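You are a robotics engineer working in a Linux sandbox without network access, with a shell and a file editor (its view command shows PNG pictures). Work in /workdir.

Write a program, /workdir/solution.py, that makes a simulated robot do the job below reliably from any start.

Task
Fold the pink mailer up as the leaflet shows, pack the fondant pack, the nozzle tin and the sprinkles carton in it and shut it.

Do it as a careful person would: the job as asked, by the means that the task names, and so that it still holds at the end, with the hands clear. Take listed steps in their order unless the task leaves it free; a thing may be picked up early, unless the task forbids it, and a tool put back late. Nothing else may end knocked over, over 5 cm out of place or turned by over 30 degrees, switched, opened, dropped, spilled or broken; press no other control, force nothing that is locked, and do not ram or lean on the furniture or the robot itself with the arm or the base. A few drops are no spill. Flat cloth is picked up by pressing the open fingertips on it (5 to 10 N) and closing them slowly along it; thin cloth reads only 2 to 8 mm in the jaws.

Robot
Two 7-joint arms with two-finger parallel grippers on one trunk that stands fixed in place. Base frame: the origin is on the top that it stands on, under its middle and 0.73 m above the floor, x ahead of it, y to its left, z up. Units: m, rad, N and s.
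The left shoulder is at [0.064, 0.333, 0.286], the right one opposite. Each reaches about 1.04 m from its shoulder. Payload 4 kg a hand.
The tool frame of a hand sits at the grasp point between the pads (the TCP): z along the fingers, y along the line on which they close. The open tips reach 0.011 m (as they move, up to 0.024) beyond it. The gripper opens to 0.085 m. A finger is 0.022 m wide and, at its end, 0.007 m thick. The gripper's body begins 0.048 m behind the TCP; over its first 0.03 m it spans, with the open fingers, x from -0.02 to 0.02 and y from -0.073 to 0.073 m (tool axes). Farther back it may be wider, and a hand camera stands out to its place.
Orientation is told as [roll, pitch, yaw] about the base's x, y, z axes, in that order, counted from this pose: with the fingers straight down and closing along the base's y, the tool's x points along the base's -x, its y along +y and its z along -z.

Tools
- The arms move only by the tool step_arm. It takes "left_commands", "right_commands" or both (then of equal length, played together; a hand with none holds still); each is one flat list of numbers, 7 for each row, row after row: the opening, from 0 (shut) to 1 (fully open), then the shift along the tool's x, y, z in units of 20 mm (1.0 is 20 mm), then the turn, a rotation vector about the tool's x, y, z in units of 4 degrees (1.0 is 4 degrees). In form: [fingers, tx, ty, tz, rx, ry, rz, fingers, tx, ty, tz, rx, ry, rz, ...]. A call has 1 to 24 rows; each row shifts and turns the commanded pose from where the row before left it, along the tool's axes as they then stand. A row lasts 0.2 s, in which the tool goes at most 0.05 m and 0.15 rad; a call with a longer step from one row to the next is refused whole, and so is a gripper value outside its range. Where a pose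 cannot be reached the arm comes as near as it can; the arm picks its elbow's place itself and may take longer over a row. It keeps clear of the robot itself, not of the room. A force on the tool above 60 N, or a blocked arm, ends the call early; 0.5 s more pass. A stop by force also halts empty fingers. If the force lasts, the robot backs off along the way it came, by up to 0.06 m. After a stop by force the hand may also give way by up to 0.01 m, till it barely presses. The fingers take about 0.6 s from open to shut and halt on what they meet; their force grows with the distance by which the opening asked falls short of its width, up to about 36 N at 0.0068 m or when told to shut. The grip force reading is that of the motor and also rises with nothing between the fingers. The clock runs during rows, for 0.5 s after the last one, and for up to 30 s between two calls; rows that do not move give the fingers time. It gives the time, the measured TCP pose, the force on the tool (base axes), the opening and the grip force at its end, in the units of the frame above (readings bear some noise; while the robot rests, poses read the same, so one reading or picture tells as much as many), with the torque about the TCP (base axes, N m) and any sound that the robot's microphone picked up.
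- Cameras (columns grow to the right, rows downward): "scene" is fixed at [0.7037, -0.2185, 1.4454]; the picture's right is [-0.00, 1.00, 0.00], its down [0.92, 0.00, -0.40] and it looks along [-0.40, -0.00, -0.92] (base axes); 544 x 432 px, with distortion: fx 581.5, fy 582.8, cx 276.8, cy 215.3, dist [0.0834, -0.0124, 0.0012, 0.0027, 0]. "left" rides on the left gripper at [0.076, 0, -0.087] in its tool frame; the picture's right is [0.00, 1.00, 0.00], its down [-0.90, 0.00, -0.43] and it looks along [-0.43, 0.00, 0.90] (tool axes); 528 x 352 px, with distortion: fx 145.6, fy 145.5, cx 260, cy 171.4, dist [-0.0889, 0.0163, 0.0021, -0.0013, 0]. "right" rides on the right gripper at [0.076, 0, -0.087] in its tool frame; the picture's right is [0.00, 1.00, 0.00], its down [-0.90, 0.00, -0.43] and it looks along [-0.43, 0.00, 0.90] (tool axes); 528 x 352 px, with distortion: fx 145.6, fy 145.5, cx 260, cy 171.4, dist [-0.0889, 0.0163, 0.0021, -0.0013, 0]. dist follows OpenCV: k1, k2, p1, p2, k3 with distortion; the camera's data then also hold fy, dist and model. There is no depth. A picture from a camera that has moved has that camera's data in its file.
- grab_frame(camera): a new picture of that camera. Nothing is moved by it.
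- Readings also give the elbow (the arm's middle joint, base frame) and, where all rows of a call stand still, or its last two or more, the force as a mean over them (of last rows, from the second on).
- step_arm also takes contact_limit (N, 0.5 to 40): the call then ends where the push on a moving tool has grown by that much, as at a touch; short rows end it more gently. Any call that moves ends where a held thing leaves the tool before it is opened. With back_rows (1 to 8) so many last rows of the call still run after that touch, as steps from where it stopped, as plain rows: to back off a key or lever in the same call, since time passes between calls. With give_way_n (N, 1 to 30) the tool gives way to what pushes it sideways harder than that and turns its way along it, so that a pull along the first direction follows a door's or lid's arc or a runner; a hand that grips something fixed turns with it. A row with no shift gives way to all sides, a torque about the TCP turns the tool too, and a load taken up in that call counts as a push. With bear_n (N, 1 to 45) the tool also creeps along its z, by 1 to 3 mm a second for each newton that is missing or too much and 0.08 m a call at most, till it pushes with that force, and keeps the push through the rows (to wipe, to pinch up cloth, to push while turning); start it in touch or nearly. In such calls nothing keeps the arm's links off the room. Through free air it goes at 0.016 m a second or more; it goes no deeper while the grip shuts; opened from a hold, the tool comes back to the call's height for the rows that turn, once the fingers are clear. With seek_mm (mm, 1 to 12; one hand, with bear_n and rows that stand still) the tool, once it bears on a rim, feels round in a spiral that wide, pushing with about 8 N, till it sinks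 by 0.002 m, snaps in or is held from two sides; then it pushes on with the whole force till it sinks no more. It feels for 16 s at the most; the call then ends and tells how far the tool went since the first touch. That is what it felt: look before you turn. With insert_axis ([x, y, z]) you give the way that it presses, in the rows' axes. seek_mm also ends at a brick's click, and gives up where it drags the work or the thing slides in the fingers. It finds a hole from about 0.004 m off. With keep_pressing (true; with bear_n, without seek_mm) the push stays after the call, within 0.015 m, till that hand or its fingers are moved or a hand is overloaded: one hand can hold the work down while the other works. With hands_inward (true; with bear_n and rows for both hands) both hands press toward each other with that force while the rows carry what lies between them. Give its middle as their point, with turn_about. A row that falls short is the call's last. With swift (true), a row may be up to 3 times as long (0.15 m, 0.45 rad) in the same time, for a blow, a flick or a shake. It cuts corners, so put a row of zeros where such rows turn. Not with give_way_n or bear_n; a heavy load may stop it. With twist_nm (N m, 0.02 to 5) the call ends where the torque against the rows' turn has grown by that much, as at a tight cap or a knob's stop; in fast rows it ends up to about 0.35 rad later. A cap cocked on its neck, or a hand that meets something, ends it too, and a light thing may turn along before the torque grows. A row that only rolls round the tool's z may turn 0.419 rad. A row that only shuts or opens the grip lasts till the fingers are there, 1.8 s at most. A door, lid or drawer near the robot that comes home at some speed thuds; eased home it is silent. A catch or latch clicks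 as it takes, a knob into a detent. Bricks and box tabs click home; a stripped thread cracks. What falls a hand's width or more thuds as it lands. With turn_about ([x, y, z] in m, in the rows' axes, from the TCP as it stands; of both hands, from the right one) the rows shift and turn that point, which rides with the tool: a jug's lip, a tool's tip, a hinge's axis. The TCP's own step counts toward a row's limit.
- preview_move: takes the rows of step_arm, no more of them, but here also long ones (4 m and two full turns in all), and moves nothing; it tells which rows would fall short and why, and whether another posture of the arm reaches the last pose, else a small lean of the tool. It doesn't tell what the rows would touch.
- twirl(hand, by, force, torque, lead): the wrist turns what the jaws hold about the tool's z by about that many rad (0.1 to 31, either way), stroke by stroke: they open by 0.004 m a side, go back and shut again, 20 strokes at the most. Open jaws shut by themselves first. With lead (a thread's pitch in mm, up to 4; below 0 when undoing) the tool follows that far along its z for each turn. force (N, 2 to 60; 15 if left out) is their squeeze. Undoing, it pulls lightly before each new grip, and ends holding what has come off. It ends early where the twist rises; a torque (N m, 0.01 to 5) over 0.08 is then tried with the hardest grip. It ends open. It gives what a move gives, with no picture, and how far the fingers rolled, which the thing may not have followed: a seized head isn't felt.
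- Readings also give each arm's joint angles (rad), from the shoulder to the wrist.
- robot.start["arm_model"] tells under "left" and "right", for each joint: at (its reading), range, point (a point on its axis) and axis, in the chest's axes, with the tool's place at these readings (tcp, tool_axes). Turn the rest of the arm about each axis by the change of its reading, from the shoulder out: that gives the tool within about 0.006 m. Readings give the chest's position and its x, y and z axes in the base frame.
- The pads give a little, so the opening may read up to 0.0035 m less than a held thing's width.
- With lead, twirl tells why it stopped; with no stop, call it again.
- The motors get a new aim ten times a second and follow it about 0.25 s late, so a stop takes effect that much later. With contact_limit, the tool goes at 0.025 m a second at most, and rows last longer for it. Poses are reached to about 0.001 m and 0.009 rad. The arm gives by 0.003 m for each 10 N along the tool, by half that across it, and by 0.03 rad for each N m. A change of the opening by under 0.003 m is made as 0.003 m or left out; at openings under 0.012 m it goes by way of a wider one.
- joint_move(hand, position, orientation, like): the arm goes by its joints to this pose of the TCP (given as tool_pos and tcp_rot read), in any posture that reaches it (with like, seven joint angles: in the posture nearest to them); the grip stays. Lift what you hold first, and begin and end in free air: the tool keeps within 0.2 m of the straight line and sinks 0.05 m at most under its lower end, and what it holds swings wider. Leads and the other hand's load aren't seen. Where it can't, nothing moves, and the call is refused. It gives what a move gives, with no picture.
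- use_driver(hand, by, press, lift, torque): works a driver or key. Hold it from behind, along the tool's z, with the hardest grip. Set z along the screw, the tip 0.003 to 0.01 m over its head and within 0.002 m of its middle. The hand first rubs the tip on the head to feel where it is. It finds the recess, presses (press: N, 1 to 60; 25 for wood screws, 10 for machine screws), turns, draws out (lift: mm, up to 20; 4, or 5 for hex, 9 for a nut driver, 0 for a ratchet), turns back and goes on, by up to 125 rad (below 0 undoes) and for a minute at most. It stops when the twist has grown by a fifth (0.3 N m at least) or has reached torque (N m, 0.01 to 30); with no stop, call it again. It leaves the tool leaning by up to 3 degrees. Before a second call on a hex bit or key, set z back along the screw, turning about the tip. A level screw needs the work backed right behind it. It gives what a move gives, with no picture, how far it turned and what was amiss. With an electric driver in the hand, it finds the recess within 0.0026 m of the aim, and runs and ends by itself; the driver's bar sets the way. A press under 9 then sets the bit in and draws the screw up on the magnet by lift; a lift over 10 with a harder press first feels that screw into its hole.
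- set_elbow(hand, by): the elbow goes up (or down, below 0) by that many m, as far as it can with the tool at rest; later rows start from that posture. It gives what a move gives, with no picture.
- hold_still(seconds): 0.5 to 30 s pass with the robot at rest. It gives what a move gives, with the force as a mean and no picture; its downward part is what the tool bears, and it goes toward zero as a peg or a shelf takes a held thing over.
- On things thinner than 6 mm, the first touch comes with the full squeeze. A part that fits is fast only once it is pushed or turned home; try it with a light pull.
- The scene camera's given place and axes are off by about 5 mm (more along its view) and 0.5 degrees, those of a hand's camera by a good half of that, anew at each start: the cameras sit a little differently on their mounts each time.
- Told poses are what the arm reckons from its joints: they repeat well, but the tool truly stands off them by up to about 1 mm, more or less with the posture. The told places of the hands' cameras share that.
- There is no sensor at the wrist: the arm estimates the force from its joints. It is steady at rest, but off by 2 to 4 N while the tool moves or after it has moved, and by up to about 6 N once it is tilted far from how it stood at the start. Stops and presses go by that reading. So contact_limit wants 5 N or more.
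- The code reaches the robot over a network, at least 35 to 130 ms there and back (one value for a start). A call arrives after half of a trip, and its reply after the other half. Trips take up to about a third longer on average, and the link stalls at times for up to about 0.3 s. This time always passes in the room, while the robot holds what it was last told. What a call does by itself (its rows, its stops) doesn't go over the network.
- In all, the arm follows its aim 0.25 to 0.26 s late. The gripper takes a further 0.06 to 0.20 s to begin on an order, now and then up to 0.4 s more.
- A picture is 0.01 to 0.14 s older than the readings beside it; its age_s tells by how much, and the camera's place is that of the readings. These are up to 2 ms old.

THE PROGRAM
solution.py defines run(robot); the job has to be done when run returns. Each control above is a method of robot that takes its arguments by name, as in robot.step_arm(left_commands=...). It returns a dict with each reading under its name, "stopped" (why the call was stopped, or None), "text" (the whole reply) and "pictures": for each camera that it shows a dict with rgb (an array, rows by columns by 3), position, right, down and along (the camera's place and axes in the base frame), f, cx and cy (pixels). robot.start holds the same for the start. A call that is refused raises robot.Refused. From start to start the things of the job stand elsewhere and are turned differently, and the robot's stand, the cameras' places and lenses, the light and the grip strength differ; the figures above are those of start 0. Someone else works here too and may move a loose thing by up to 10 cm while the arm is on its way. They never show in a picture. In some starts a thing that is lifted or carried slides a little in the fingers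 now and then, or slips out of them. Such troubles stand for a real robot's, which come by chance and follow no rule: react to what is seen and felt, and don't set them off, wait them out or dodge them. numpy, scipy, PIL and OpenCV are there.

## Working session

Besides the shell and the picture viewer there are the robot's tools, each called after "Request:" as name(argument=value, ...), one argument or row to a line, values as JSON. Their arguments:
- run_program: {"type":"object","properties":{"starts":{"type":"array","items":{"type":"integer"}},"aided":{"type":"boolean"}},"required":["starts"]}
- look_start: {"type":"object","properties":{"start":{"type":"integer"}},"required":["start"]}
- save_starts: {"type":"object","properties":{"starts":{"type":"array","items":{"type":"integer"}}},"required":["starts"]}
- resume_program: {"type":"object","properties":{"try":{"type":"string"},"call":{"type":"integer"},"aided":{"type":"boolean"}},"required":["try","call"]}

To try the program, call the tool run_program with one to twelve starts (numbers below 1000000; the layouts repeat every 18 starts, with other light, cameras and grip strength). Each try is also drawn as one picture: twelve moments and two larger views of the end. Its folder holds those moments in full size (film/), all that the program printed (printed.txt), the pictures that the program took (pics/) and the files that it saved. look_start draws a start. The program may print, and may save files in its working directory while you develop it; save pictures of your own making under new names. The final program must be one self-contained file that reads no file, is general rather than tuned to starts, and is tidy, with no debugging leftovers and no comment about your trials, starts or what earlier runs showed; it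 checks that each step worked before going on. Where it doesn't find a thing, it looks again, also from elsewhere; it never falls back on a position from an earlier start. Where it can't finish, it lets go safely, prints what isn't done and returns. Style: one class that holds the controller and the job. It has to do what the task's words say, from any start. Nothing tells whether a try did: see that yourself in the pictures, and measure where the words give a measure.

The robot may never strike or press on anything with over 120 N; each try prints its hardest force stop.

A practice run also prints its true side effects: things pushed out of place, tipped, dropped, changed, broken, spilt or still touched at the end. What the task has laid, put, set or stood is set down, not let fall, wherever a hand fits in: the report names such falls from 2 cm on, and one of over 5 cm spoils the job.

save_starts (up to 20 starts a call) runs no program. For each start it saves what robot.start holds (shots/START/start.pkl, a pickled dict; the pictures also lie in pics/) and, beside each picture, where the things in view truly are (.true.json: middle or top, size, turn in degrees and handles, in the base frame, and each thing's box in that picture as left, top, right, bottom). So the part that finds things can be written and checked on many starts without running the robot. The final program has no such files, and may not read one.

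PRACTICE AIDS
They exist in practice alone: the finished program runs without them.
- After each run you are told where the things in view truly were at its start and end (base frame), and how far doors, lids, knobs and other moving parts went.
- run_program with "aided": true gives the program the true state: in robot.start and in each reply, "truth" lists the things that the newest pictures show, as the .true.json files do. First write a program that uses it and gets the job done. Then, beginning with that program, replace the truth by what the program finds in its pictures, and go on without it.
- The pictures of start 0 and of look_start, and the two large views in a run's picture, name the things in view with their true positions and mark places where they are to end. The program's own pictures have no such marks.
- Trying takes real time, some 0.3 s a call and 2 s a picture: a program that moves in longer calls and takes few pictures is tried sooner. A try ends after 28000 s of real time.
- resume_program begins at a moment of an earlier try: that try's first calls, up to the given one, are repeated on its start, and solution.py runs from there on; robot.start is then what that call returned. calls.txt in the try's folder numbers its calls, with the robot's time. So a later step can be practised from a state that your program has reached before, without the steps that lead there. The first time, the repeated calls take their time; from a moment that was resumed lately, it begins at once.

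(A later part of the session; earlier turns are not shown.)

```bash
cd /workdir; cat src/d_pack.py
```

```text
    # ---- Looking round ----

    def survey(self):
        """Finds the blank and the things. Views from several sides also give the errors of the cameras' mounts."""
        views = [self.view(camera, picture) for camera, picture in self.robot.start['pictures'].items()]
        self.grip(dict.fromkeys(HANDS, 85))
        for x, y, z, camera, lean in ((330, 230, 220, -90, 0), (300, 190, 200, 0, 15), (290, 120, 150, 90, 0)):
            self.travel({hand: aim((x, y * side, z), camera * side, (lean, 0)) for hand, side in FLANK.items()}, WORLD)
            views += self.photo(*HANDS)
        self.rest()
        views += self.photo(*CAMERAS)
        self.belief.update(x=250, y=0)
        self.search(views, 330, np.arange(-180, 180, 6))
        mounts = {(camera, part): (0, spread * (1.7 if camera == 'scene' else 1)) for camera in CAMERAS
                  for part, spread in zip((*range(6), 'blur'), (2, 2, 2.5, .2, .2, .2, .3))}
        self.fit(views, 20, mounts)
        if self.misfit(views[-3:]) > .1:
            raise RuntimeError('the flat mailer is not found')
        self.overview = views
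        self.plan = PLANS['toward' if sin(self.belief['yaw']) > 0 else 'away']
        self.room = 450 if self.over_table([(x, y, 0) for x in (440, 480) for y in (-200, 0, 200)]) else 700
        for name in ITEMS:
            self.find(name, views)

    def over_table(self, points):
        return all(sum(self.sample(view, view.ground, np.array(points) * (1, 1, 0)) for view in self.overview) > 0)

    def find(self, name, views):
        """Finds a thing in views; where they do not show it, the hands look from further places."""
        stations = [(hand, aim((x, y * side, 220), camera * side, (lean, 0)))
                    for x, y, camera, lean in ((280, 130, 20, 15), (270, 500, 30, 15), (330, 300, -60, 0))
                    for hand, side in FLANK.items()]
        thing = self.spot(name, views)
        while not thing and stations:
            hand, pose = stations.pop(0)
            self.travel({hand: pose}, WORLD)
            views = views + self.photo(hand, 'scene')
            thing = self.spot(name, views)
            self.rest(hand)
        if not thing:
            raise RuntimeError(f'the {name} is not found')
        self.things[name] = thing

    # ---- Carrying the things ----

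    @staticmethod
    def block(pose, size, along=True):
        """Balls that fill a thing; its length lies along the pose's x, or else along its y."""
        offsets = np.outer(np.linspace(-.5, .5, 3) * (size[0] - size[1] + 6), X if along else Y) + size[2] / 2 * Z
        return np.column_stack([carry(pose, offsets), [size[1] / 2 + 1] * 3])

    def obstacles(self, hand, name):
        other = HANDS[hand == 'left']
        card = self.card()
        card = card[card[:, 2] > 12]
        return np.vstack([TRUNK, hand_balls(self.target[other], 85), np.column_stack([card, [5] * len(card)])]
                         + [self.block(thing.pose, thing.size) for key, thing in self.things.items()
                            if key != name and key not in self.packed])

    def free(self, hand, pose, gap, obstacles):
        """Whether an arm can hold a pose with its hand clear of the obstacles, the table and the room."""
        balls = hand_balls(pose, gap)
        return (NEAREST_WRIST - 1 < np.linalg.norm((pose @ WRIST)[:3] - SHOULDER[hand]) < 690
                and (balls[6:, 2] - balls[6:, 3]).min() > 6 and (balls[:, 0] - balls[:, 3]).min() > -125
                and (balls[:, 0] + balls[:, 3]).max() < self.room and clearance(balls, obstacles) > 3)

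    def strain(self, hand, pose, gap, obstacles):
        """How awkward a pose is for an arm; infinite where it is not to be had."""
        roll, _, bearing = self.posture(hand, pose)
        twist = abs(wrap(roll - bearing))
        if twist > 160 or not self.free(hand, pose, gap, obstacles):
            return np.inf
        return max(0, twist - 120) / 3 + max(0, np.linalg.norm((pose @ WRIST)[:3] - SHOULDER[hand]) - 480) / 4

    def grasps(self, name, pose, hands=HANDS, turns=(0, 90, 180, 270), leans=range(-48, 33, 8)):
        """Ways to take a thing that lies in a pose: the hand leans along the faces that it squeezes."""
        size = self.things[name].size
        for hand in hands:
            obstacles = self.obstacles(hand, name)
            for angle, lean in itertools.product(turns, leans):
                width = size[angle % 180 == 0]
                hold = aim((0, 0, 5 + 11 * abs(sin(lean))), 0, (lean, 0), width)
                gap = min(85, width + 26)
                strain = self.strain(hand, pose @ turn(Z, angle) @ hold, gap, obstacles)
                if strain < np.inf:
                    yield SimpleNamespace(hand=hand, angle=angle, hold=hold, width=width, gap=gap, obstacles=obstacles,
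                                          cost=strain + abs(lean - 8) / 2 + 40 * (angle % 180 > 0))

    def packing_grasps(self, name, pose, hands=HANDS):
        """Grasps that lean away from the standing lid once the thing is in the mailer."""
        return self.grasps(name, pose, hands, (0, 180), (8, 16, 24, 30))

    def choose(self, name, options):
        """Takes the cheapest of (cost, grasp, the thing's poses on its way) that the arm can follow unhindered."""
        thing, asked = self.things[name], 0
        for _, grasp, stations in sorted(options, key=lambda option: option[0])[:150]:
            hand, take = grasp.hand, thing.pose @ turn(Z, grasp.angle) @ grasp.hold
            hover = up(drawn_back(take, 20), 35)
            there = self.route(hand, hover)
            onward = self.route(hand, stations[0] @ grasp.hold, up(take, CARRY_HEIGHT), 10)
            loads = [pose @ np.linalg.inv(grasp.hold) for pose in onward]
            onward += [station @ grasp.hold for station in stations[1:]]
            if not (all(self.free(hand, pose, grasp.gap, grasp.obstacles) for pose in there[1:])
                    and all(self.free(hand, pose, grasp.width, grasp.obstacles) for pose in onward)
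                    and all(clearance(self.block(load, thing.size, grasp.angle % 180 == 0), grasp.obstacles) > -3
                            for load in loads)):
                continue
            rows = self.rows(self.target[hand], [(pose, 60) for pose in there + [take] + onward])
            if 'fall short' not in self.robot.preview_move(**{hand + '_commands': rows})['text']:
                return grasp, stations
            asked += 1
            if asked > 25:
                break
        return None

    def pick_up(self, name, grasp):
        """Takes a thing, after a last look at it from close by."""
        hand = grasp.hand
        take = self.things[name].pose @ turn(Z, grasp.angle) @ grasp.hold
        self.grip({hand: grasp.gap})
        self.travel({hand: up(drawn_back(take, 20), 35)}, WORLD)
        before = self.things[name]
        thing = self.fit_thing(name, self.photo(hand), before.pose[:2, 3], before.size)
        change = np.linalg.inv(before.pose) @ thing.pose if thing and thing.misfit < .6 else frame((100, 0, 0))
        angle = wrap(2 * heading(change[:, 0])) / 2
        if np.linalg.norm(change[:2, 3]) > 14 or abs(angle) > 14:
            raise RuntimeError(f'the {name} is not where it was')
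        take = before.pose @ on_table(*change[:2, 3], angle + grasp.angle) @ grasp.hold
        self.move(hand, up(drawn_back(take, 12), 12), base=WORLD)
        self.move(hand, take, base=WORLD, speed=60)
        self.grip({hand: 0})
        if abs(self.opening(hand) - grasp.width) > 7:
            self.grip({hand: grasp.gap})
            raise RuntimeError(f'the fingers did not close on the {name}')
        self.held = (name, grasp)
        self.lift(hand, CARRY_HEIGHT)

    def take_along(self, stations):
        name, grasp = self.held
        hand = grasp.hand
        self.move(hand, *self.route(hand, stations[0] @ grasp.hold, count=10),
                  *(station @ grasp.hold for station in stations[1:]), base=WORLD, speed=160)
        if self.opening(hand) < grasp.width - 9:
            raise RuntimeError(f'the {name} has slipped out')

    def set_down(self, level):
        """Lowers the held thing till it stands, at the level or earlier, lets go and returns its pose."""
        name, grasp = self.held
        hand = grasp.hand
        load = lambda: self.target[hand] @ np.linalg.inv(grasp.hold)
        self.move(hand, up(self.target[hand], min(0, level + 14 - load()[2, 3])), base=WORLD, speed=90)
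        self.move(hand, up(self.target[hand], level - .5 - load()[2, 3]), base=WORLD, speed=25, contact_limit=8)
        pose, self.held = load(), None
        self.grip({hand: grasp.width + 9})
        self.move(hand, up(drawn_back(self.target[hand], 25), 30), base=WORLD, speed=100)
        return pose

    def let_down(self):
        """Ends a carry that went wrong."""
        name, grasp = self.held
        if self.opening(grasp.hand) > grasp.width - 9:
            self.target[grasp.hand] = self.measured(grasp.hand)
            self.move(grasp.hand, up(self.target[grasp.hand], 8 - self.target[grasp.hand][2, 3]), base=WORLD,
                      speed=25, contact_limit=8)
        self.held = None
        self.slipped.add(name)
        self.grip({grasp.hand: grasp.width + 9})

    def refind(self, name):
        self.find(name, self.photo(*CAMERAS))

    def park(self, name, keep_clear):
        """Moves a thing to a free place on the table from which it can be packed."""
        thing, places = self.things[name], {hand: [] for hand in HANDS}
        others = [self.block(other.pose, other.size) for key, other in self.things.items()
                  if key != name and key not in self.packed]
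        for hand, x, y, yaw in itertools.product(HANDS, (210, 250, 290), range(280, 440, 25), range(0, 180, 30)):
            pose = on_table(x, y * FLANK[hand], yaw)
            balls = self.block(pose, thing.size)
            if (clearance(balls, keep_clear) > 8 and all(clearance(balls, other) > 28 for other in others)
                    and self.over_table(carry(pose, list(itertools.product((-48, 48), (-32, 32), [0]))))):
                cost = min((grasp.cost for grasp in self.packing_grasps(name, pose, [hand])), default=80)
                places[hand].append((cost + y / 12, pose))
        options = []
        for grasp in self.grasps(name, thing.pose):
            for (cost, pose), flip in itertools.product(places[grasp.hand], (0, 180)):
                station = pose @ turn(Z, grasp.angle + flip)
                cost += grasp.cost + self.strain(grasp.hand, station @ grasp.hold, grasp.width + 9, grasp.obstacles)
                if cost < np.inf:
                    options.append((cost, grasp, [up(station, CARRY_HEIGHT)]))
        grasp, stations = self.choose(name, options) or (None, None)
        if not grasp:
            raise RuntimeError(f'there is no way to move the {name}')
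        self.pick_up(name, grasp)
        self.take_along(stations)
        self.things[name].pose = on_table(*self.set_down(0)[:2, 3], heading(stations[0][:, 0]) - grasp.angle)
        self.rest(grasp.hand)

    def swept(self):
        """Balls that cover the table where the blank is going to slide."""
        here = [self.belief[key] for key in ('x', 'y', 'yaw')]
        track = [here, *((*place, here[2]) for place in self.drag_track()), self.plan['flat'], self.plan['first']]
        rim = self.edge_points[::4, 1:4]
        poses = [on_table(*pose) for leg in zip(track, track[1:]) for pose in np.linspace(*leg, 6)]
        points = np.vstack([carry(pose, rim) for pose in poses])
        return np.column_stack([points + 12 * Z, [16] * len(points)])

    def clear_table(self):
        """Moves the things that lie in the blank's way."""
        zone = self.swept()
        for name in sorted(ITEMS, key=lambda name: -self.things[name].pose[0, 3]):
            def make_way(again):
                if again:
                    self.refind(name)
                if clearance(self.block(self.things[name].pose, self.things[name].size), zone) < 0:
                    self.park(name, zone)
            self.attempt(f'moving the {name} aside', make_way, 4)

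    def pack(self, name, again):
        """Sets a thing down in its place in the mailer, lengthwise from front to back."""
        views = self.look(CAMERAS)[0]
        if again and self.inside(name):
            return
        if again:
            self.find(name, views)
        for _ in range(3):
            slot, options = self.box @ on_table(ITEMS[name][2], 4, -90), []
            for grasp in self.packing_grasps(name, self.things[name].pose):
                gate = self.box @ on_table(190 * self.side(grasp.hand), -10, -90)
                options.append((grasp.cost, grasp, [up(gate, CARRY_HEIGHT), up(gate, 74), up(slot, 74)]))
            grasp, stations = self.choose(name, options) or (None, None)
            if grasp:
                break
            self.park(name, np.column_stack([self.card() * (1, 1, 0), [70] * len(self.face_points)]))
        else:
            raise RuntimeError(f'there is no way to pack the {name}')
        hand = grasp.hand
        self.pick_up(name, grasp)
        self.take_along(stations[:2])
        self.look()
        self.take_along([self.box @ up(on_table(ITEMS[name][2], 4, -90), 74)])
        height = self.set_down(3)[2, 3]
        self.lift(hand, 45)
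        if height > 14 or not self.inside(name, [hand]):
            raise RuntimeError(f'the {name} does not lie in the mailer')
        self.packed.append(name)
        if len(self.packed) == 2:
            self.spread(hand)
        self.rest(hand)

    def inside(self, name, hands=HANDS):
        """Whether a look from above shows a thing within the mailer's walls."""
        hand = hands[0]
        self.travel({hand: aim((ITEMS[name][2], 20, 110), -90, (0, -12), 50)})
        views = self.photo(hand)
        grid = carry(self.box, list(itertools.product(range(-92, 93, 4), range(-52, 53, 4), [26])))
        found = 16 * (self.sample(views[0], views[0].colours[name], grid) > .5).sum() > 500
        if hands is HANDS:
            self.rest(hand)
        return found

    def spread(self, hand):
        """Opens the fingers between the first two things to make room for the third."""
        between = lambda z: aim((0, 4, z), -90, (0, -8))
        self.grip({hand: 0})
        self.move(hand, between(80), between(35))
        self.move(hand, between(8), speed=25, contact_limit=8)
        for gap in (30, 44, 58, 20):
            self.grip({hand: gap})
        self.move(hand, between(100))
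```

```bash
cd /workdir; cat src/e_fold.py src/f_shut.py src/g_run.py
```

```text
    # ---- Folding ----

    def hand(self, side):
        """The hand that stands at an end of the mailer."""
        return 'left' if side * sin(self.belief['yaw']) > 0 else 'right'

    def side(self, hand):
        return 1 if self.hand(1) == hand else -1

    def approach(self, goals):
        """Brings hands to poses over the mailer, and looks till it lies where they take it to be."""
        for _ in range(3):
            self.travel(goals)
            moved = self.look()[1]
            if moved < 6:
                return
            if moved > 30:
                break
        raise RuntimeError('the mailer has moved')

    def drag_track(self):
        """A blank that points away from the robot first slides sideways, so that its lid leads over free table."""
        x, y = self.plan['drag']
        sideways = self.plan is PLANS['away'] and abs(self.belief['y'] - y) > 35
        return [(.75 * self.belief['x'] + .25 * x, y)] * sideways + [(x, y)]

    def drag(self):
        """Slides the flat blank to its place under a fingertip, which slips on it by about half the way."""
        for _ in range(9):
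            way = np.array([*self.drag_track()[0], 0]) - self.box[:3, 3]
            if np.linalg.norm(way) < 18:
                return
            hand = 'left' if way[1] > 0 else 'right'
            start = carry(self.box, (0, 35, 3)) + 55 * unit(way)
            end = start + unit(way) * min(1.6 * np.linalg.norm(way), 160)
            lean = -np.degrees(np.arcsin(np.clip((end[0] - self.room + 70) / 333, 0, .5)))
            tip = lambda point, z: aim(point + z * Z, 90 * FLANK[hand], (lean, 0))
            self.rest(HANDS[hand == 'left'])
            self.grip({hand: 0})
            self.travel({hand: tip(start, 70)}, WORLD)
            if self.look()[1] > 15:
                continue
            self.move(hand, tip(start, 5), base=WORLD)
            self.move(hand, tip(start, -5), base=WORLD, speed=40)
            self.move(hand, tip(end, -5), base=WORLD, speed=100)
            self.lift(hand, 110)
            self.belief.update(x=self.belief['x'] + (end - start)[0] / 2, y=self.belief['y'] + (end - start)[1] / 2)
            self.look()
        raise RuntimeError('the blank does not follow the finger')

    @staticmethod
    def holding_pose(side, u, lean):
        """Open fingertips on both sides of the back wall's hinge keep the blank from sliding and turning."""
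        return aim((side * u, 62, 3), 90 - 90 * side, (side * lean, 0), 68, x=11)

    def bear_down(self, hand, pose):
        self.move(hand, up(pose, 5))
        self.move(hand, up(pose, -8), speed=40)
        for _ in range(5):
            if self.push(hand) > 23:
                return
            self.lift(hand, -min(3, (28 - self.push(hand)) / 5))

    def fold_front(self):
        """Lifts the front wall by its edge and folds it far over, so that it springs back to about upright."""
        self.drag()
        holder, pusher = self.hand(-1), self.hand(1)
        hold = self.holding_pose(-1, 5, 20)
        tip = lambda out, z, lean=0: aim((25, -56.5 - out, z), 0, (lean, 0), y=-7)
        lift, over = flap_path(57.5, 45, 148)
        self.grip({holder: 68, pusher: 0})
        self.approach({holder: up(hold, 70), pusher: tip(65, 70)})
        self.bear_down(holder, hold)
        self.move(pusher, tip(65, 8))
        self.move(pusher, tip(65, -2), tip(50.5, -2), speed=40)
        self.move(pusher, *(tip(*point) for point in lift),
                  *(tip(*point, min(20, 7 * i)) for i, point in enumerate(over)))
        self.wait(3)
        self.play({pusher: [tip(*point, 20) for point in over[:0:-2]] + [tip(25, 80, 20)],
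                   holder: [None] * 4 + [up(hold, 80)]})
        self.confirm('front', 78, 62)

    def take_front(self, side, u):
        """Pinches the standing front wall from above and returns the hand's pose."""
        hand, pose = self.hand(side), aim((side * u, -56.5, 26), 90 - 90 * side, (side * 12, 0))
        self.grip({hand: 44})
        self.approach({hand: up(pose, 55)})
        self.move(hand, pose)
        self.pinch(hand)
        return pose

    def slide(self, side, pose, stage):
        """Slides the mailer, held in a pose, to the place for a stage."""
        self.belief.update(zip(('x', 'y', 'yaw'), self.plan[stage]))
        self.move(self.hand(side), pose, speed=80, spin=20)

    def let_go(self, hand, height=60):
        self.grip({hand: 40})
        self.lift(hand, height)

    def place(self, stage, side=1):
        x, y, yaw = (self.belief[key] - goal for key, goal in zip(('x', 'y', 'yaw'), self.plan[stage]))
        if np.hypot(x, y) > 14 or abs(wrap(yaw)) > 5:
            self.rest(self.hand(-side))
            self.slide(side, self.take_front(side, 35), stage)
            self.let_go(self.hand(side))

    def crease_side(self, side, done):
        """Folds in both ears at one end, and rolls the inner wall over onto the outer one."""
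        self.place('flat')
        holder, pusher = self.hand(-side), self.hand(side)
        hold = self.holding_pose(-side, 45, 8)
        self.grip({holder: 68, pusher: 0})
        self.approach({holder: up(hold, 70), pusher: aim((side * 135, -87, 80), 90 - 90 * side)})
        self.bear_down(holder, hold)
        for name, fold, angle, least in (('front ear', self.fold_front_ear, 85, 60),
                                         ('back ear', self.fold_back_ear, 86, 68), ('inner', self.fold_inner, 89, 68)):
            if name not in done:
                fold(pusher, side)
                self.confirm((name, side), angle, least)
                done.add(name)
        self.lift(holder, 85)

    def fold_front_ear(self, hand, side):
        def tip(angle, z=25):
            off = 11 * abs(sin(angle)) + 7 * abs(cos(angle)) + 1.5
            return aim((side * (100 + 36 * cos(angle) + off * sin(angle)), -61 + 36 * sin(angle) - off * cos(angle), z),
                       90 - 90 * side)
        self.travel({hand: tip(-25, 80)})
        self.move(hand, tip(-25), *map(tip, np.linspace(0, 152, 9)))
        self.wait(3)
        self.move(hand, tip(120), tip(85), tip(85, 80))
        self.expect({'front': 73}, 6)

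    def fold_back_ear(self, hand, side):
        """The hand's camera stands away from the robot, where the wrist has room to roll."""
        way = np.sign(sin(self.belief['yaw']))
        tip = lambda out, z: aim((side * (100 + out), 78, z), -90 * way, (0, -8), y=7 * side * way)
        lift, over = flap_path(50, 38, 152)
        self.travel({hand: tip(58, 80)})
        self.move(hand, tip(58, 8))
        self.move(hand, tip(58, -1), tip(43, -1), speed=40)
        self.move(hand, *(tip(*point) for point in lift + over))
        self.wait(3)
        self.move(hand, *(tip(*point) for point in over[:0:-2]), tip(20, 80))

    def fold_inner(self, hand, side):
        way = np.sign(sin(self.belief['yaw']))
        tip = lambda u, z: aim((side * u, 5, z), -90 * way, (-side * np.interp(u, (165, 200), (0, 6)), 0),
                               y=7 * side * way)
        self.travel({hand: tip(232, 80)})
        self.move(hand, tip(232, 8))
        self.move(hand, tip(232, -1), tip(215, -1), speed=40)
        self.move(hand, *(tip(165 + out, z) for out, z in flap_path(57, 45, 90)[0]))
        self.move(hand, *(tip(*point) for point in ((189, 46), (170, 46), (150, 40), (134, 28), (128, 14), (128, 6))),
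                  speed=120)
        self.wait(3)
        self.move(hand, tip(134, 30), tip(165, 80))
        self.expect({('rim', side): 10}, 3)

    def raise_back(self):
        """Raises the back wall by its ears, hand over hand. The hand at side -1 keeps holding it."""
        def grasp(side, start, lean, angle):
            ear = (side * 100, 56.5 + 27 * cos(start) - 26 * sin(start), 27 * sin(start) + 26 * cos(start) - 5.5)
            return turn(X, angle - start, np.array([0, 56.5, 1.5])) @ aim(ear, -90, (0, -lean))
        first = min(self.belief['back'], 60)
        angles = np.linspace(first, 88, 5)
        strokes = list(zip((1, -1, 1, -1), angles, (9, 9, 6, 4), angles[1:]))
        self.grip(dict.fromkeys(HANDS, 34))
        self.approach({self.hand(side): up(grasp(side, start, lean, start), 60) for side, start, lean, _ in strokes[:2]})
        for side, start, lean, end in strokes:
            hand, other, pose = self.hand(side), self.hand(-side), grasp(side, start, lean, start)
            self.move(hand, up(pose, 50), pose)
            self.pinch(hand)
            if start > first:
                self.grip({other: 34})
                self.move(other, drawn_back(self.target[other], 60), base=WORLD)
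            self.expect({'back': .6 * start})
            self.move(hand, *(up(grasp(side, start, lean, angle), -1) for angle in np.linspace(start, end, 5)[1:]),
                      spin=25)
        self.expect({'back': 86}, 3)
        self.expect({('back ear', side): 89 for side in SIDES}, 2)

    def raise_outer(self, side):
        """Lifts an outer wall off the table, then pushes it upright, so that it springs back to about half way."""
        hand = self.hand(side)
        tip = lambda u, z, lean=6: aim((side * u, 8, z), -90, (side * lean, -9), y=7 * side)
        self.grip({hand: 0})
        self.approach({hand: tip(182, 90)})
        if self.belief['outer', side] < 12:
            self.move(hand, tip(182, 10))
            self.move(hand, tip(178, 2), tip(162, 2), speed=50)
            self.move(hand, *(tip(103 + 59 * cos(a), 2 + 62 * sin(a) - a / 10) for a in (5, 12, 20, 30, 40, 50)),
                      speed=120)
            self.wait(2)
            self.move(hand, tip(175, 45), tip(175, 70))
        self.move(hand, *(tip(u, z, 8) for u, z in ((178, 6), (158, 8), (142, 20), (125, 32), (106, 38))), speed=120)
        self.wait(2.5)
        self.move(hand, tip(155, 36, 8), tip(160, 95, 8))
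        self.expect({('rim', side): 10, ('inner', side): 89}, 5)
        self.confirm(('outer', side), 48, 32)

    def latch(self, side):
        """Closes the fingers astride the double wall, and rolls the palm on its top till both tabs click home."""
        hand = self.hand(side)

        def pad(u, z, gap, lean, v=8, fore=-9):
            return aim((side * u, v, z), -90, (side * lean, fore), gap, y=-side * gap / 2), gap

        def palm(z, roll):
            return turn(Y, -side * roll, np.array([side * 100, 0, z + 42])) @ aim((side * 100, 30, z), -90, (0, -51))

        self.clicks = 0
        self.grip({hand: 85})
        self.move(hand, pad(156, 90, 85, 15), pad(156, 34, 85, 15))
        self.move(hand, pad(130, 42, 85, 15), pad(104.5, 53, 85, 15), speed=100)
        self.move(hand, pad(104.5, 53, 65, 15), pad(104.5, 53, 45, 15), pad(104.5, 42, 40, 8), pad(104.5, 36, 32, 0),
                  speed=60)
        self.move(hand, pad(105, 38, 32, 0, 15, -25), pad(105, 42, 32, 0, 30, -51), pad(105, 42, 24, 0, 30, -51),
                  (palm(36, 4), 19), (palm(30, 9), 19), speed=40)
        z = 30
        while self.push(hand) < 34 and z > 4:
            z -= min(7, (40 - self.push(hand)) / 2.2)
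            self.move(hand, palm(z, 9), speed=40)
        for roll in range(12, 28, 3):
            if self.clicks > 1:
                break
            z = max(0, z - np.clip((40 - self.push(hand)) / 2.2, -2, 3))
            self.move(hand, palm(z, roll), speed=30, spin=10)
            self.wait(.5)
        self.move(hand, palm(24, 12), palm(45, 0), palm(80, 0), speed=80)
        if not self.clicks:
            self.expect({('outer', side): 55, ('rim', side): 25, ('inner', side): 90}, 15)
            raise RuntimeError('the tabs did not click home')
        self.expect({('outer', side): 89.6, ('rim', side): 78, ('inner', side): 101, ('front ear', side): 90,
                     ('back ear', side): 90, 'front': 90}, .3)
        self.expect({'back': 88}, 1.5)

    def first_end(self):
        self.place('first')
        self.raise_back()
        self.raise_outer(1)
        self.latch(1)
        self.lift(self.hand(1), 60)
        holder = self.hand(-1)
        self.grip({holder: 30})
        self.move(holder, drawn_back(self.target[holder], 80), base=WORLD)

    def second_end(self):
        self.travel({self.hand(-1): aim((-190, -20, 110), -90)})
        pose = self.take_front(1, 55)
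        self.slide(1, pose, 'second')
        self.raise_outer(-1)
        self.latch(-1)
        self.travel({self.hand(-1): aim((-190, -20, 150), -90)})
        self.slide(1, pose, 'shut')
        self.let_go(self.hand(1), 80)
        self.rest()

    # ---- Shutting ----

    @staticmethod
    def on_lid(tilt, off=0., along=75, u=0):
        """Open fingertips on the lid's outer face."""
        return aim(carry(lid_frame(tilt), (u, 1.5 + off, along)), 90, (0, -12), 70, x=-11)

    @staticmethod
    def at_tuck(side, tilt, bend, along=30, off=0., u=68):
        """A level hand that reaches in from the side, with its fingers flat to the bent tuck flap."""
        flap = lid_frame(tilt) @ frame((0, 0, 109.7)) @ turn(X, bend)
        return flap @ frame((side * (u + 24), off, along), [[0, 0, -side], [0, -side, 0], [-1, 0, 0]])

    def lower_lid(self):
        """Folds both wings in and tips the lid till they are between the walls, then sets its crease."""
        self.place('shut')
        inward, lean, tilt, shift = self.plan['wings']

        def wing(side, fold, tip):
            return (lid_frame(tip) @ turn(Z, -side * fold, np.array([side * 92., 0, 0]))
                    @ aim((side * 124, 0, 67), 90 - 90 * side + 180 * inward, (side * lean, 0)))

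        def both(poses):
            return {self.hand(side): poses(side) for side in SIDES}

        def leave(hand):
            side, pose = self.side(hand), drawn_back(wing(self.side(hand), 94, tilt), 55)
            self.grip({hand: 40})
            self.move(hand, pose, turn(carry(turn(X, tilt), Y), -9 * side, (pose @ WRIST)[:3]) @ pose)
            self.travel({hand: aim((side * 150, -30, 215), 90 - 90 * side + 90 * side * inward, (0, -8))})

        self.grip(dict.fromkeys(HANDS, 36))
        self.approach(both(lambda side: drawn_back(wing(side, 0, 2), 55)))
        self.play(both(lambda side: [wing(side, 0, 2)]))
        self.pinch(*HANDS)
        self.play(both(lambda side: [wing(side, fold, 2) for fold in np.linspace(0, 94, 9)[1:]]))
        self.play(both(lambda side: [frame((0, shift * share, 0)) @ wing(side, 94, 2 + (tilt - 2) * share)
                                     for share in np.arange(1, 7) / 6]), spin=25)
        self.belief.update(zip('xy', carry(self.box, (0, shift, 0))))
        self.expect({'back': 91.3}, 1)
        self.expect({'lid': tilt, ('wing', 1): 87, ('wing', -1): 87})
        on = lambda angle, off=0: self.on_lid(angle, off, u=25 * self.side('left'))
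        leave('left')
        self.grip({'left': 70})
        self.travel({'left': up(on(tilt), 80)})
        self.move('left', on(tilt, 10))
        self.move('left', on(tilt), speed=50)
        leave('right')
        self.move('left', on(62), on(70), on(78), speed=80)
        self.wait(3)
        self.move('left', on(68), on(58), on(50), speed=60)
        self.move('left', on(46, 15), up(on(46, 15), 40))
        self.confirm('lid', 55, 42)

    def tuck_in(self):
        """Creases the tuck flap, pushes it in behind the front wall and presses the lid down."""
        side, tilt = self.side('right'), self.belief['lid']
        pinch = lambda bend, u=68: self.at_tuck(side, tilt, bend, u=u)
        face = lambda lid, bend, off=0, u=68: self.at_tuck(side, lid, bend, 18, 8.5 + off, u)
        stop = lambda off, z: aim((side * 30, 56.5 + off + .268 * (59 - z), z), 90, (0, -15), 70, x=-11)
        self.grip({'left': 70, 'right': 50})
        self.reach_in(pinch(0, 145))
        self.move('left', stop(25, 135), stop(14, 44))
        self.move('left', stop(0, 44), speed=60)
        self.move('right', pinch(0))
        self.pinch('right')
        self.move('right', *map(pinch, np.linspace(0, 90, 8)))
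        self.wait(3)
        self.move('right', pinch(70), pinch(50))
        self.grip({'right': 40})
        self.move('right', pinch(50, 108), face(tilt, 48, 16, 108))
        self.grip({'right': 0})
        self.move('right', face(tilt, 48, 16))
        self.move('right', *(face(tilt, bend) for bend in (56, 68, 82, 98, 116)), speed=80)
        self.move('right', face(60, 116), face(66, 114), face(71, 108), face(72, 98), speed=60)
        self.move('right', face(70, 90, 6), face(70, 90, 6, 150))
        top = lambda angle, off=0: self.on_lid(angle, off, 85)
        self.move('left', stop(14, 44), stop(40, 125), top(62, 15))
        self.move('left', top(70), top(80), top(91), speed=80)
        self.wait(4)
        self.move('left', top(84), speed=15)
        self.lift('left', 100)
        self.move('right', self.at_tuck(side, tilt, 0, u=190), aim((side * 220, -30, 215), 90), spin=42)
        self.rest()
        self.expect({'tuck': 89}, 1)
        self.confirm('lid', 89, 82)

    def reach_in(self, pose):
        self.move('right', pose, spin=42)

    # ---- The job ----

    def attempt(self, what, step, tries=3):
        """Runs a step. After a mishap the hands withdraw and the step begins again."""
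        for count in range(tries):
            try:
                return step(count > 0)
            except (RuntimeError, self.robot.Refused) as trouble:
                print(f'Trouble while {what}: {trouble}.')
                self.withdraw()
        raise RuntimeError(f'{what} keeps failing')

    def steps(self):
        def on_mailer(action, *arguments):
            def step(again):
                if again:
                    self.look(CAMERAS)
                action(*arguments)
            return step

        return [('looking for the mailer and the things', lambda again: self.survey()),
                ('clearing the table', lambda again: self.clear_table()),
                ('folding the front wall', on_mailer(self.fold_front)),
                *(('creasing the ears and inner wall of an end', on_mailer(self.crease_side, side, set()))
                  for side in SIDES),
                ('locking the first end', on_mailer(self.first_end)),
                ('locking the second end', on_mailer(self.second_end)),
                *((f'packing the {name}', lambda again, name=name: self.pack(name, again)) for name in ITEMS),
                ('lowering the lid', on_mailer(self.lower_lid)),
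                ('tucking the lid in', on_mailer(self.tuck_in))]

    def run(self):
        steps = self.steps()
        try:
            while steps:
                self.attempt(*steps[0])
                steps.pop(0)
            print('The mailer is folded, packed and shut.')
        except (RuntimeError, self.robot.Refused) as trouble:
            print(f'Stopped: {trouble}. Not done: ' + '; '.join(what for what, _ in steps) + '.')
            self.grip({hand: max(self.gap[hand], 50) for hand in HANDS})


def run(robot):
    MailerJob(robot).run()
```

```bash
cd /workdir; cat dev/tail.py dev/off.py dev/p1.py dev/o6.py; cat dev/mont.py
```

```text
import pickle, time
np.set_printoptions(precision=1, suppress=True, linewidth=220)
TRUE = {'front': 'front wall', 'back': 'back wall', 'lid': 'lid', 'tuck': 'tuck flap'}
for k, s in ((1, 'right'), (-1, 'left')):
    TRUE.update({(a, k): f'{s} {b}' for a, b in (('front ear', 'front ear'), ('back ear', 'back ear'), ('outer', 'outer wall'), ('rim', 'wall top'), ('inner', 'inner wall'), ('wing', 'lid wing'))})
short = lambda n: n if isinstance(n, str) else ''.join(w[:2] for w in n[0].split()) + '+-'[n[1] < 0]
class Dev(MailerJob):
    def __init__(s, robot):
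        s.T = {}; s.fresh = set(); s.dump = []; s.shots = 0; super().__init__(robot)
    def note(s, rep):
        for t in rep.get('truth') or []: s.T[t['name']] = t; s.fresh.add(t['name'])
        ex = [l for l in rep.get('text', '').split('\n') if l and not l.startswith(('left_', 'right_', 'chest', 'time', 'left joints', 'right joints', 'stops so far'))]
        if ex and not rep.get('pictures'): print('   ~', f"t{rep.get('time', 0):.0f}", str(ex)[:230])
        return super().note(rep)
    def view(s, camera, picture):
        v = super().view(camera, picture); s.shots += 1; v.n = s.shots
        if s.keep:
            pickle.dump(dict(camera=camera, picture={**picture, 'rgb': cv2.imencode('.png', np.asarray(picture['rgb'], np.uint8))[1]}, last={k: x for k, x in s.last.items() if k not in ('pictures', 'truth')}, T=s.T, belief=s.belief, expected=s.expected, white=s.white), open(f'view{s.shots:03d}.pkl', 'wb'))
        return v
    keep = True
    def true_pose(s):
        m = s.T['pink mailer']; a = m['yaw']
        for n, k, o in (('front wall', -1, 0), ('back wall', 1, 0), ('left outer wall', 1, -90), ('right outer wall', -1, -90)):
            t = s.T.get('pink mailer ' + n)
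            if t and 'pink mailer ' + n in s.fresh: b = heading(k * np.array(t['axis'])) + o; a = a + np.clip(wrap(b - a), -.5, .5) if abs(wrap(b - a)) < 3 else b; break
        return np.array([1000 * m['centre'][0], 1000 * m['centre'][1], a])
    def report(s, tag):
        b = np.array([s.belief[k] for k in ('x', 'y', 'yaw')]); out = f"{tag} t{s.last['time']:.0f} v{s.shots} at{b}"
        if s.T:
            e = b - s.true_pose(); e[2] = wrap(e[2]); out += f" err{e}{'' if 'pink mailer' in s.fresh else 'OLD'}"
            for n, k in TRUE.items():
                if 'pink mailer ' + k in s.fresh:
                    t = s.T['pink mailer ' + k]['now']; key = (round(t / 3), round(s.belief[n] / 3))
                    if s.said.get(n, (0, 0)) != key: out += f" {short(n)}={t:.0f}/{s.belief[n]:.0f}"
                    s.said[n] = key
        s.fresh = set(); print(out)
    said = {}
    def thing_errors(s):
        for n, t in s.things.items():
            if n in s.T:
                T = s.T[n]; print('  ', n, (1000 * np.array(T['centre'])).round(), T['yaw'], 'err', np.array([*(t.pose[:2, 3] - 1000 * np.array(T['centre'][:2])), wrap(2 * (heading(t.pose[:, 0]) - T['yaw'])) / 2]), f'm{t.misfit:.2f}')
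    def q(s, h, tag=''): print('  q', tag, h, np.degrees(s.last[h + '_joint angles']).round(), 'elbow', (1000 * np.array(s.last[h + '_elbow'])).round())
import sys, json, pickle, glob, time, numpy as np, cv2
exec(''.join(open(f).read() for f in sorted(glob.glob('/workdir/src/[a-z]_*.py'))) + open('/workdir/dev/tail.py').read())
class Fake:
    class Refused(Exception): pass
    def __init__(s, start): s.start = start
def load(run, idx=None):
    fs = sorted(glob.glob(f'/workdir/runs/{run}/**/view*.pkl', recursive=True))
    return [pickle.load(open(f, 'rb')) for f in fs if idx is None or int(f[-7:-4]) in idx]
def make(D):
    o = Dev(Fake(D[0]['last'])); o.keep = False; vs = []; o.white = dict(D[0]['white'])
    for d in D:
        o.last = d['last']; p = dict(d['picture']); p['rgb'] = cv2.imdecode(p['rgb'], 1); v = o.view(d['camera'], p); v.rgb = p['rgb']; v.pic = p; vs.append(v)
    o.T = D[-1]['T']; o.belief = dict(D[-1]['belief']); o.expected = dict(D[-1]['expected']); o.target = {h: o.measured(h) for h in HANDS}
    return o, vs
def straight(v):
    p = v.pic; K = np.array([[p['f'], 0, p['cx']], [0, p['fy'], p['cy']], [0, 0, 1.]]); P = np.array([[v.f, 0, v.centre[0]], [0, v.f, v.centre[1]], [0, 0, 1.]])
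    return cv2.remap(v.rgb[..., ::-1].copy(), *cv2.initUndistortRectifyMap(K, np.array(p['dist'], float), None, P, v.pink.shape[::-1], cv2.CV_32FC1), 1)
def overlay(o, v, zoom=1, raw=False):
    im = straight(v)
    if not raw:
        im[v.pink > 0] = (200, 170, 255); im[v.blind] = im[v.blind] // 2 + np.uint8((40, 0, 0))
        for n, c in zip(ITEMS, ((200, 0, 150), (200, 200, 0), (0, 220, 255))): im[v.colours[n] > .5] = c
    im = cv2.resize(im, None, fx=zoom, fy=zoom, interpolation=cv2.INTER_LINEAR)
    m = cv2.resize(o.silhouette(v), None, fx=zoom, fy=zoom, interpolation=0); im[(m - cv2.erode(m, np.ones((3, 3)))) > 0] = (0, 150, 0)
    if not raw:
        for p in o.match(v, 1)[2]: im[int((p[1] + .5) * zoom), int((p[0] + .5) * zoom)] = (255, 0, 0)
    return im
def mont(ims, cols, fn='/workdir/v/m.png', sc=1):
    h = max(i.shape[0] for i in ims); w = max(i.shape[1] for i in ims); W = np.zeros((h * ((len(ims) + cols - 1) // cols), w * cols, 3), np.uint8)
    for j, i in enumerate(ims): W[j // cols * h:j // cols * h + i.shape[0], j % cols * w:j % cols * w + i.shape[1]] = i
    cv2.imwrite(fn, cv2.resize(W, None, fx=sc, fy=sc, interpolation=cv2.INTER_AREA))
def run(robot):
    d = Dev(robot); t = time.time(); d.survey(); d.report('survey'); d.thing_errors(); print(d.room, np.array([[d.belief[c, i] for i in (*range(6), 'blur')] for c in CAMERAS]).round(2).tolist(), time.time() - t)
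    if sin(d.belief['yaw']) > 0: return
    def lid(t): return frame((0, 55.2, 59.3)) @ turn(X, t)
    flap = lambda t, b: lid(t) @ turn(X, b, np.array((0, 0, 109.7))) @ frame((0, 0, 109.7))
    S = lambda b, y, u=68, t=56: on_table(380, y, -90) @ flap(t, b) @ frame((u + 24, 0, 30), np.array([[0, 0, -1], [0, -1, 0], [-1, 0, 0.]]))
    h = 'right'; d.travel({h: aim((340, -260, 220), 0)}, WORLD); d.q(h)
    d.move(h, S(0, -130), base=WORLD); d.q(h, 'y-130')
    d.note(robot.set_elbow(hand=h, by=-.08)); d.q(h, 'swung'); e = d.last['right_elbow']
    if e[0] > .36: return
    for y in (-90, -45, 0):
        d.move(h, S(0, y), base=WORLD); d.q(h, y)
        if d.last['right_elbow'][0] > .4: return
    for b in (30, 60, 90, 116):
        d.move(h, S(b, 0), base=WORLD); d.q(h, b)
        if d.last['right_elbow'][0] > .4: return
from off import *
ims=[]; res={}
for n in (0,5,10,13,17):
    D=load(f'042_start{n}'); o,vs=make(D[:12]); o.T=D[-1]['T']
    if len(D)>12: o.belief=D[-1]['belief']
    else:
        o.belief.update(x=160,y=-81,yaw=68); o.fit(vs,20,{(c,p):(0,s) for c in CAMERAS for p,s in zip((*range(6),'blur'),(2,2,2.5,.2,.2,.2,.3))})
    for k in ITEMS:
        c=1000*np.array(o.T[k]['centre']); t0=time.time(); t=o.spot(k,vs)
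        print('  ',k,[(round(float(a),2),int(b[0]-c[0]),int(b[1]-c[1])) for a,b in o.colour_peaks(k,vs)], t and (round(float(t.misfit),2),t.pose[:2,3]-c[:2]), round(time.time()-t0,1))
        if n==10 and k[0]=='s':
            for v in vs:
                p=o.project(v,c)[0].astype(int); im=cv2.copyMakeBorder(overlay(o,v),45,45,45,45,0)[max(0,p[1]):max(0,p[1]+90),max(0,p[0]):max(0,p[0]+90)]
                if im.size: ims.append(cv2.resize(im,(180,180)))
    for v in vs:
        if v.camera=='scene': continue
        tr,nm,e=o.match(v,1)
        if not len(tr): continue
        P=o.panels(); px=o.project(v,o.folded(P,tr))[0]; g=np.sum((e-px)*nm,1)
        for t,gi,ni,pi in zip(tr,g,nm,px):
            name=list(PANELS)[int(t[0])]; ol=np.array(PANELS[name][3],float); p=t[1:3]; d=unit(np.roll(ol,-1,0)-ol); nn=d@[[0,1],[-1,0]]; j=np.abs(((p-ol)*nn).sum(1)).argmin()
            out=nn[j]*np.sign((p-ol.mean(0))@nn[j]); s=(o.project(v,carry(P[int(t[0])],t[1:4]+[*out,0]))[0]-pi)@ni
            if s>.45: res.setdefault((name if isinstance(name,str) else name[0],int(j)),[]).append((gi-o.belief[v.camera,'blur'])/s)
print({k:(round(float(np.median(r)),1),len(r)) for k,r in sorted(res.items()) if len(r)>30}); mont(ims,6)
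import sys
from PIL import Image, ImageDraw
# usage: mont.py out cols scale files...
out,cols,sc=sys.argv[1],int(sys.argv[2]),float(sys.argv[3]); fs=sys.argv[4:]
ims=[Image.open(f).convert('RGB') for f in fs]
w=int(max(i.width for i in ims)*sc); h=int(max(i.height for i in ims)*sc)
W=Image.new('RGB',(w*cols,h*((len(ims)+cols-1)//cols)))
for j,i in enumerate(ims):
    i=i.resize((int(i.width*sc),int(i.height*sc)),Image.LANCZOS); ImageDraw.Draw(i).text((3,3),fs[j].split('/')[-1],fill=(255,255,0))
    W.paste(i,((j%cols)*w,(j//cols)*h))
W.save(out)
```

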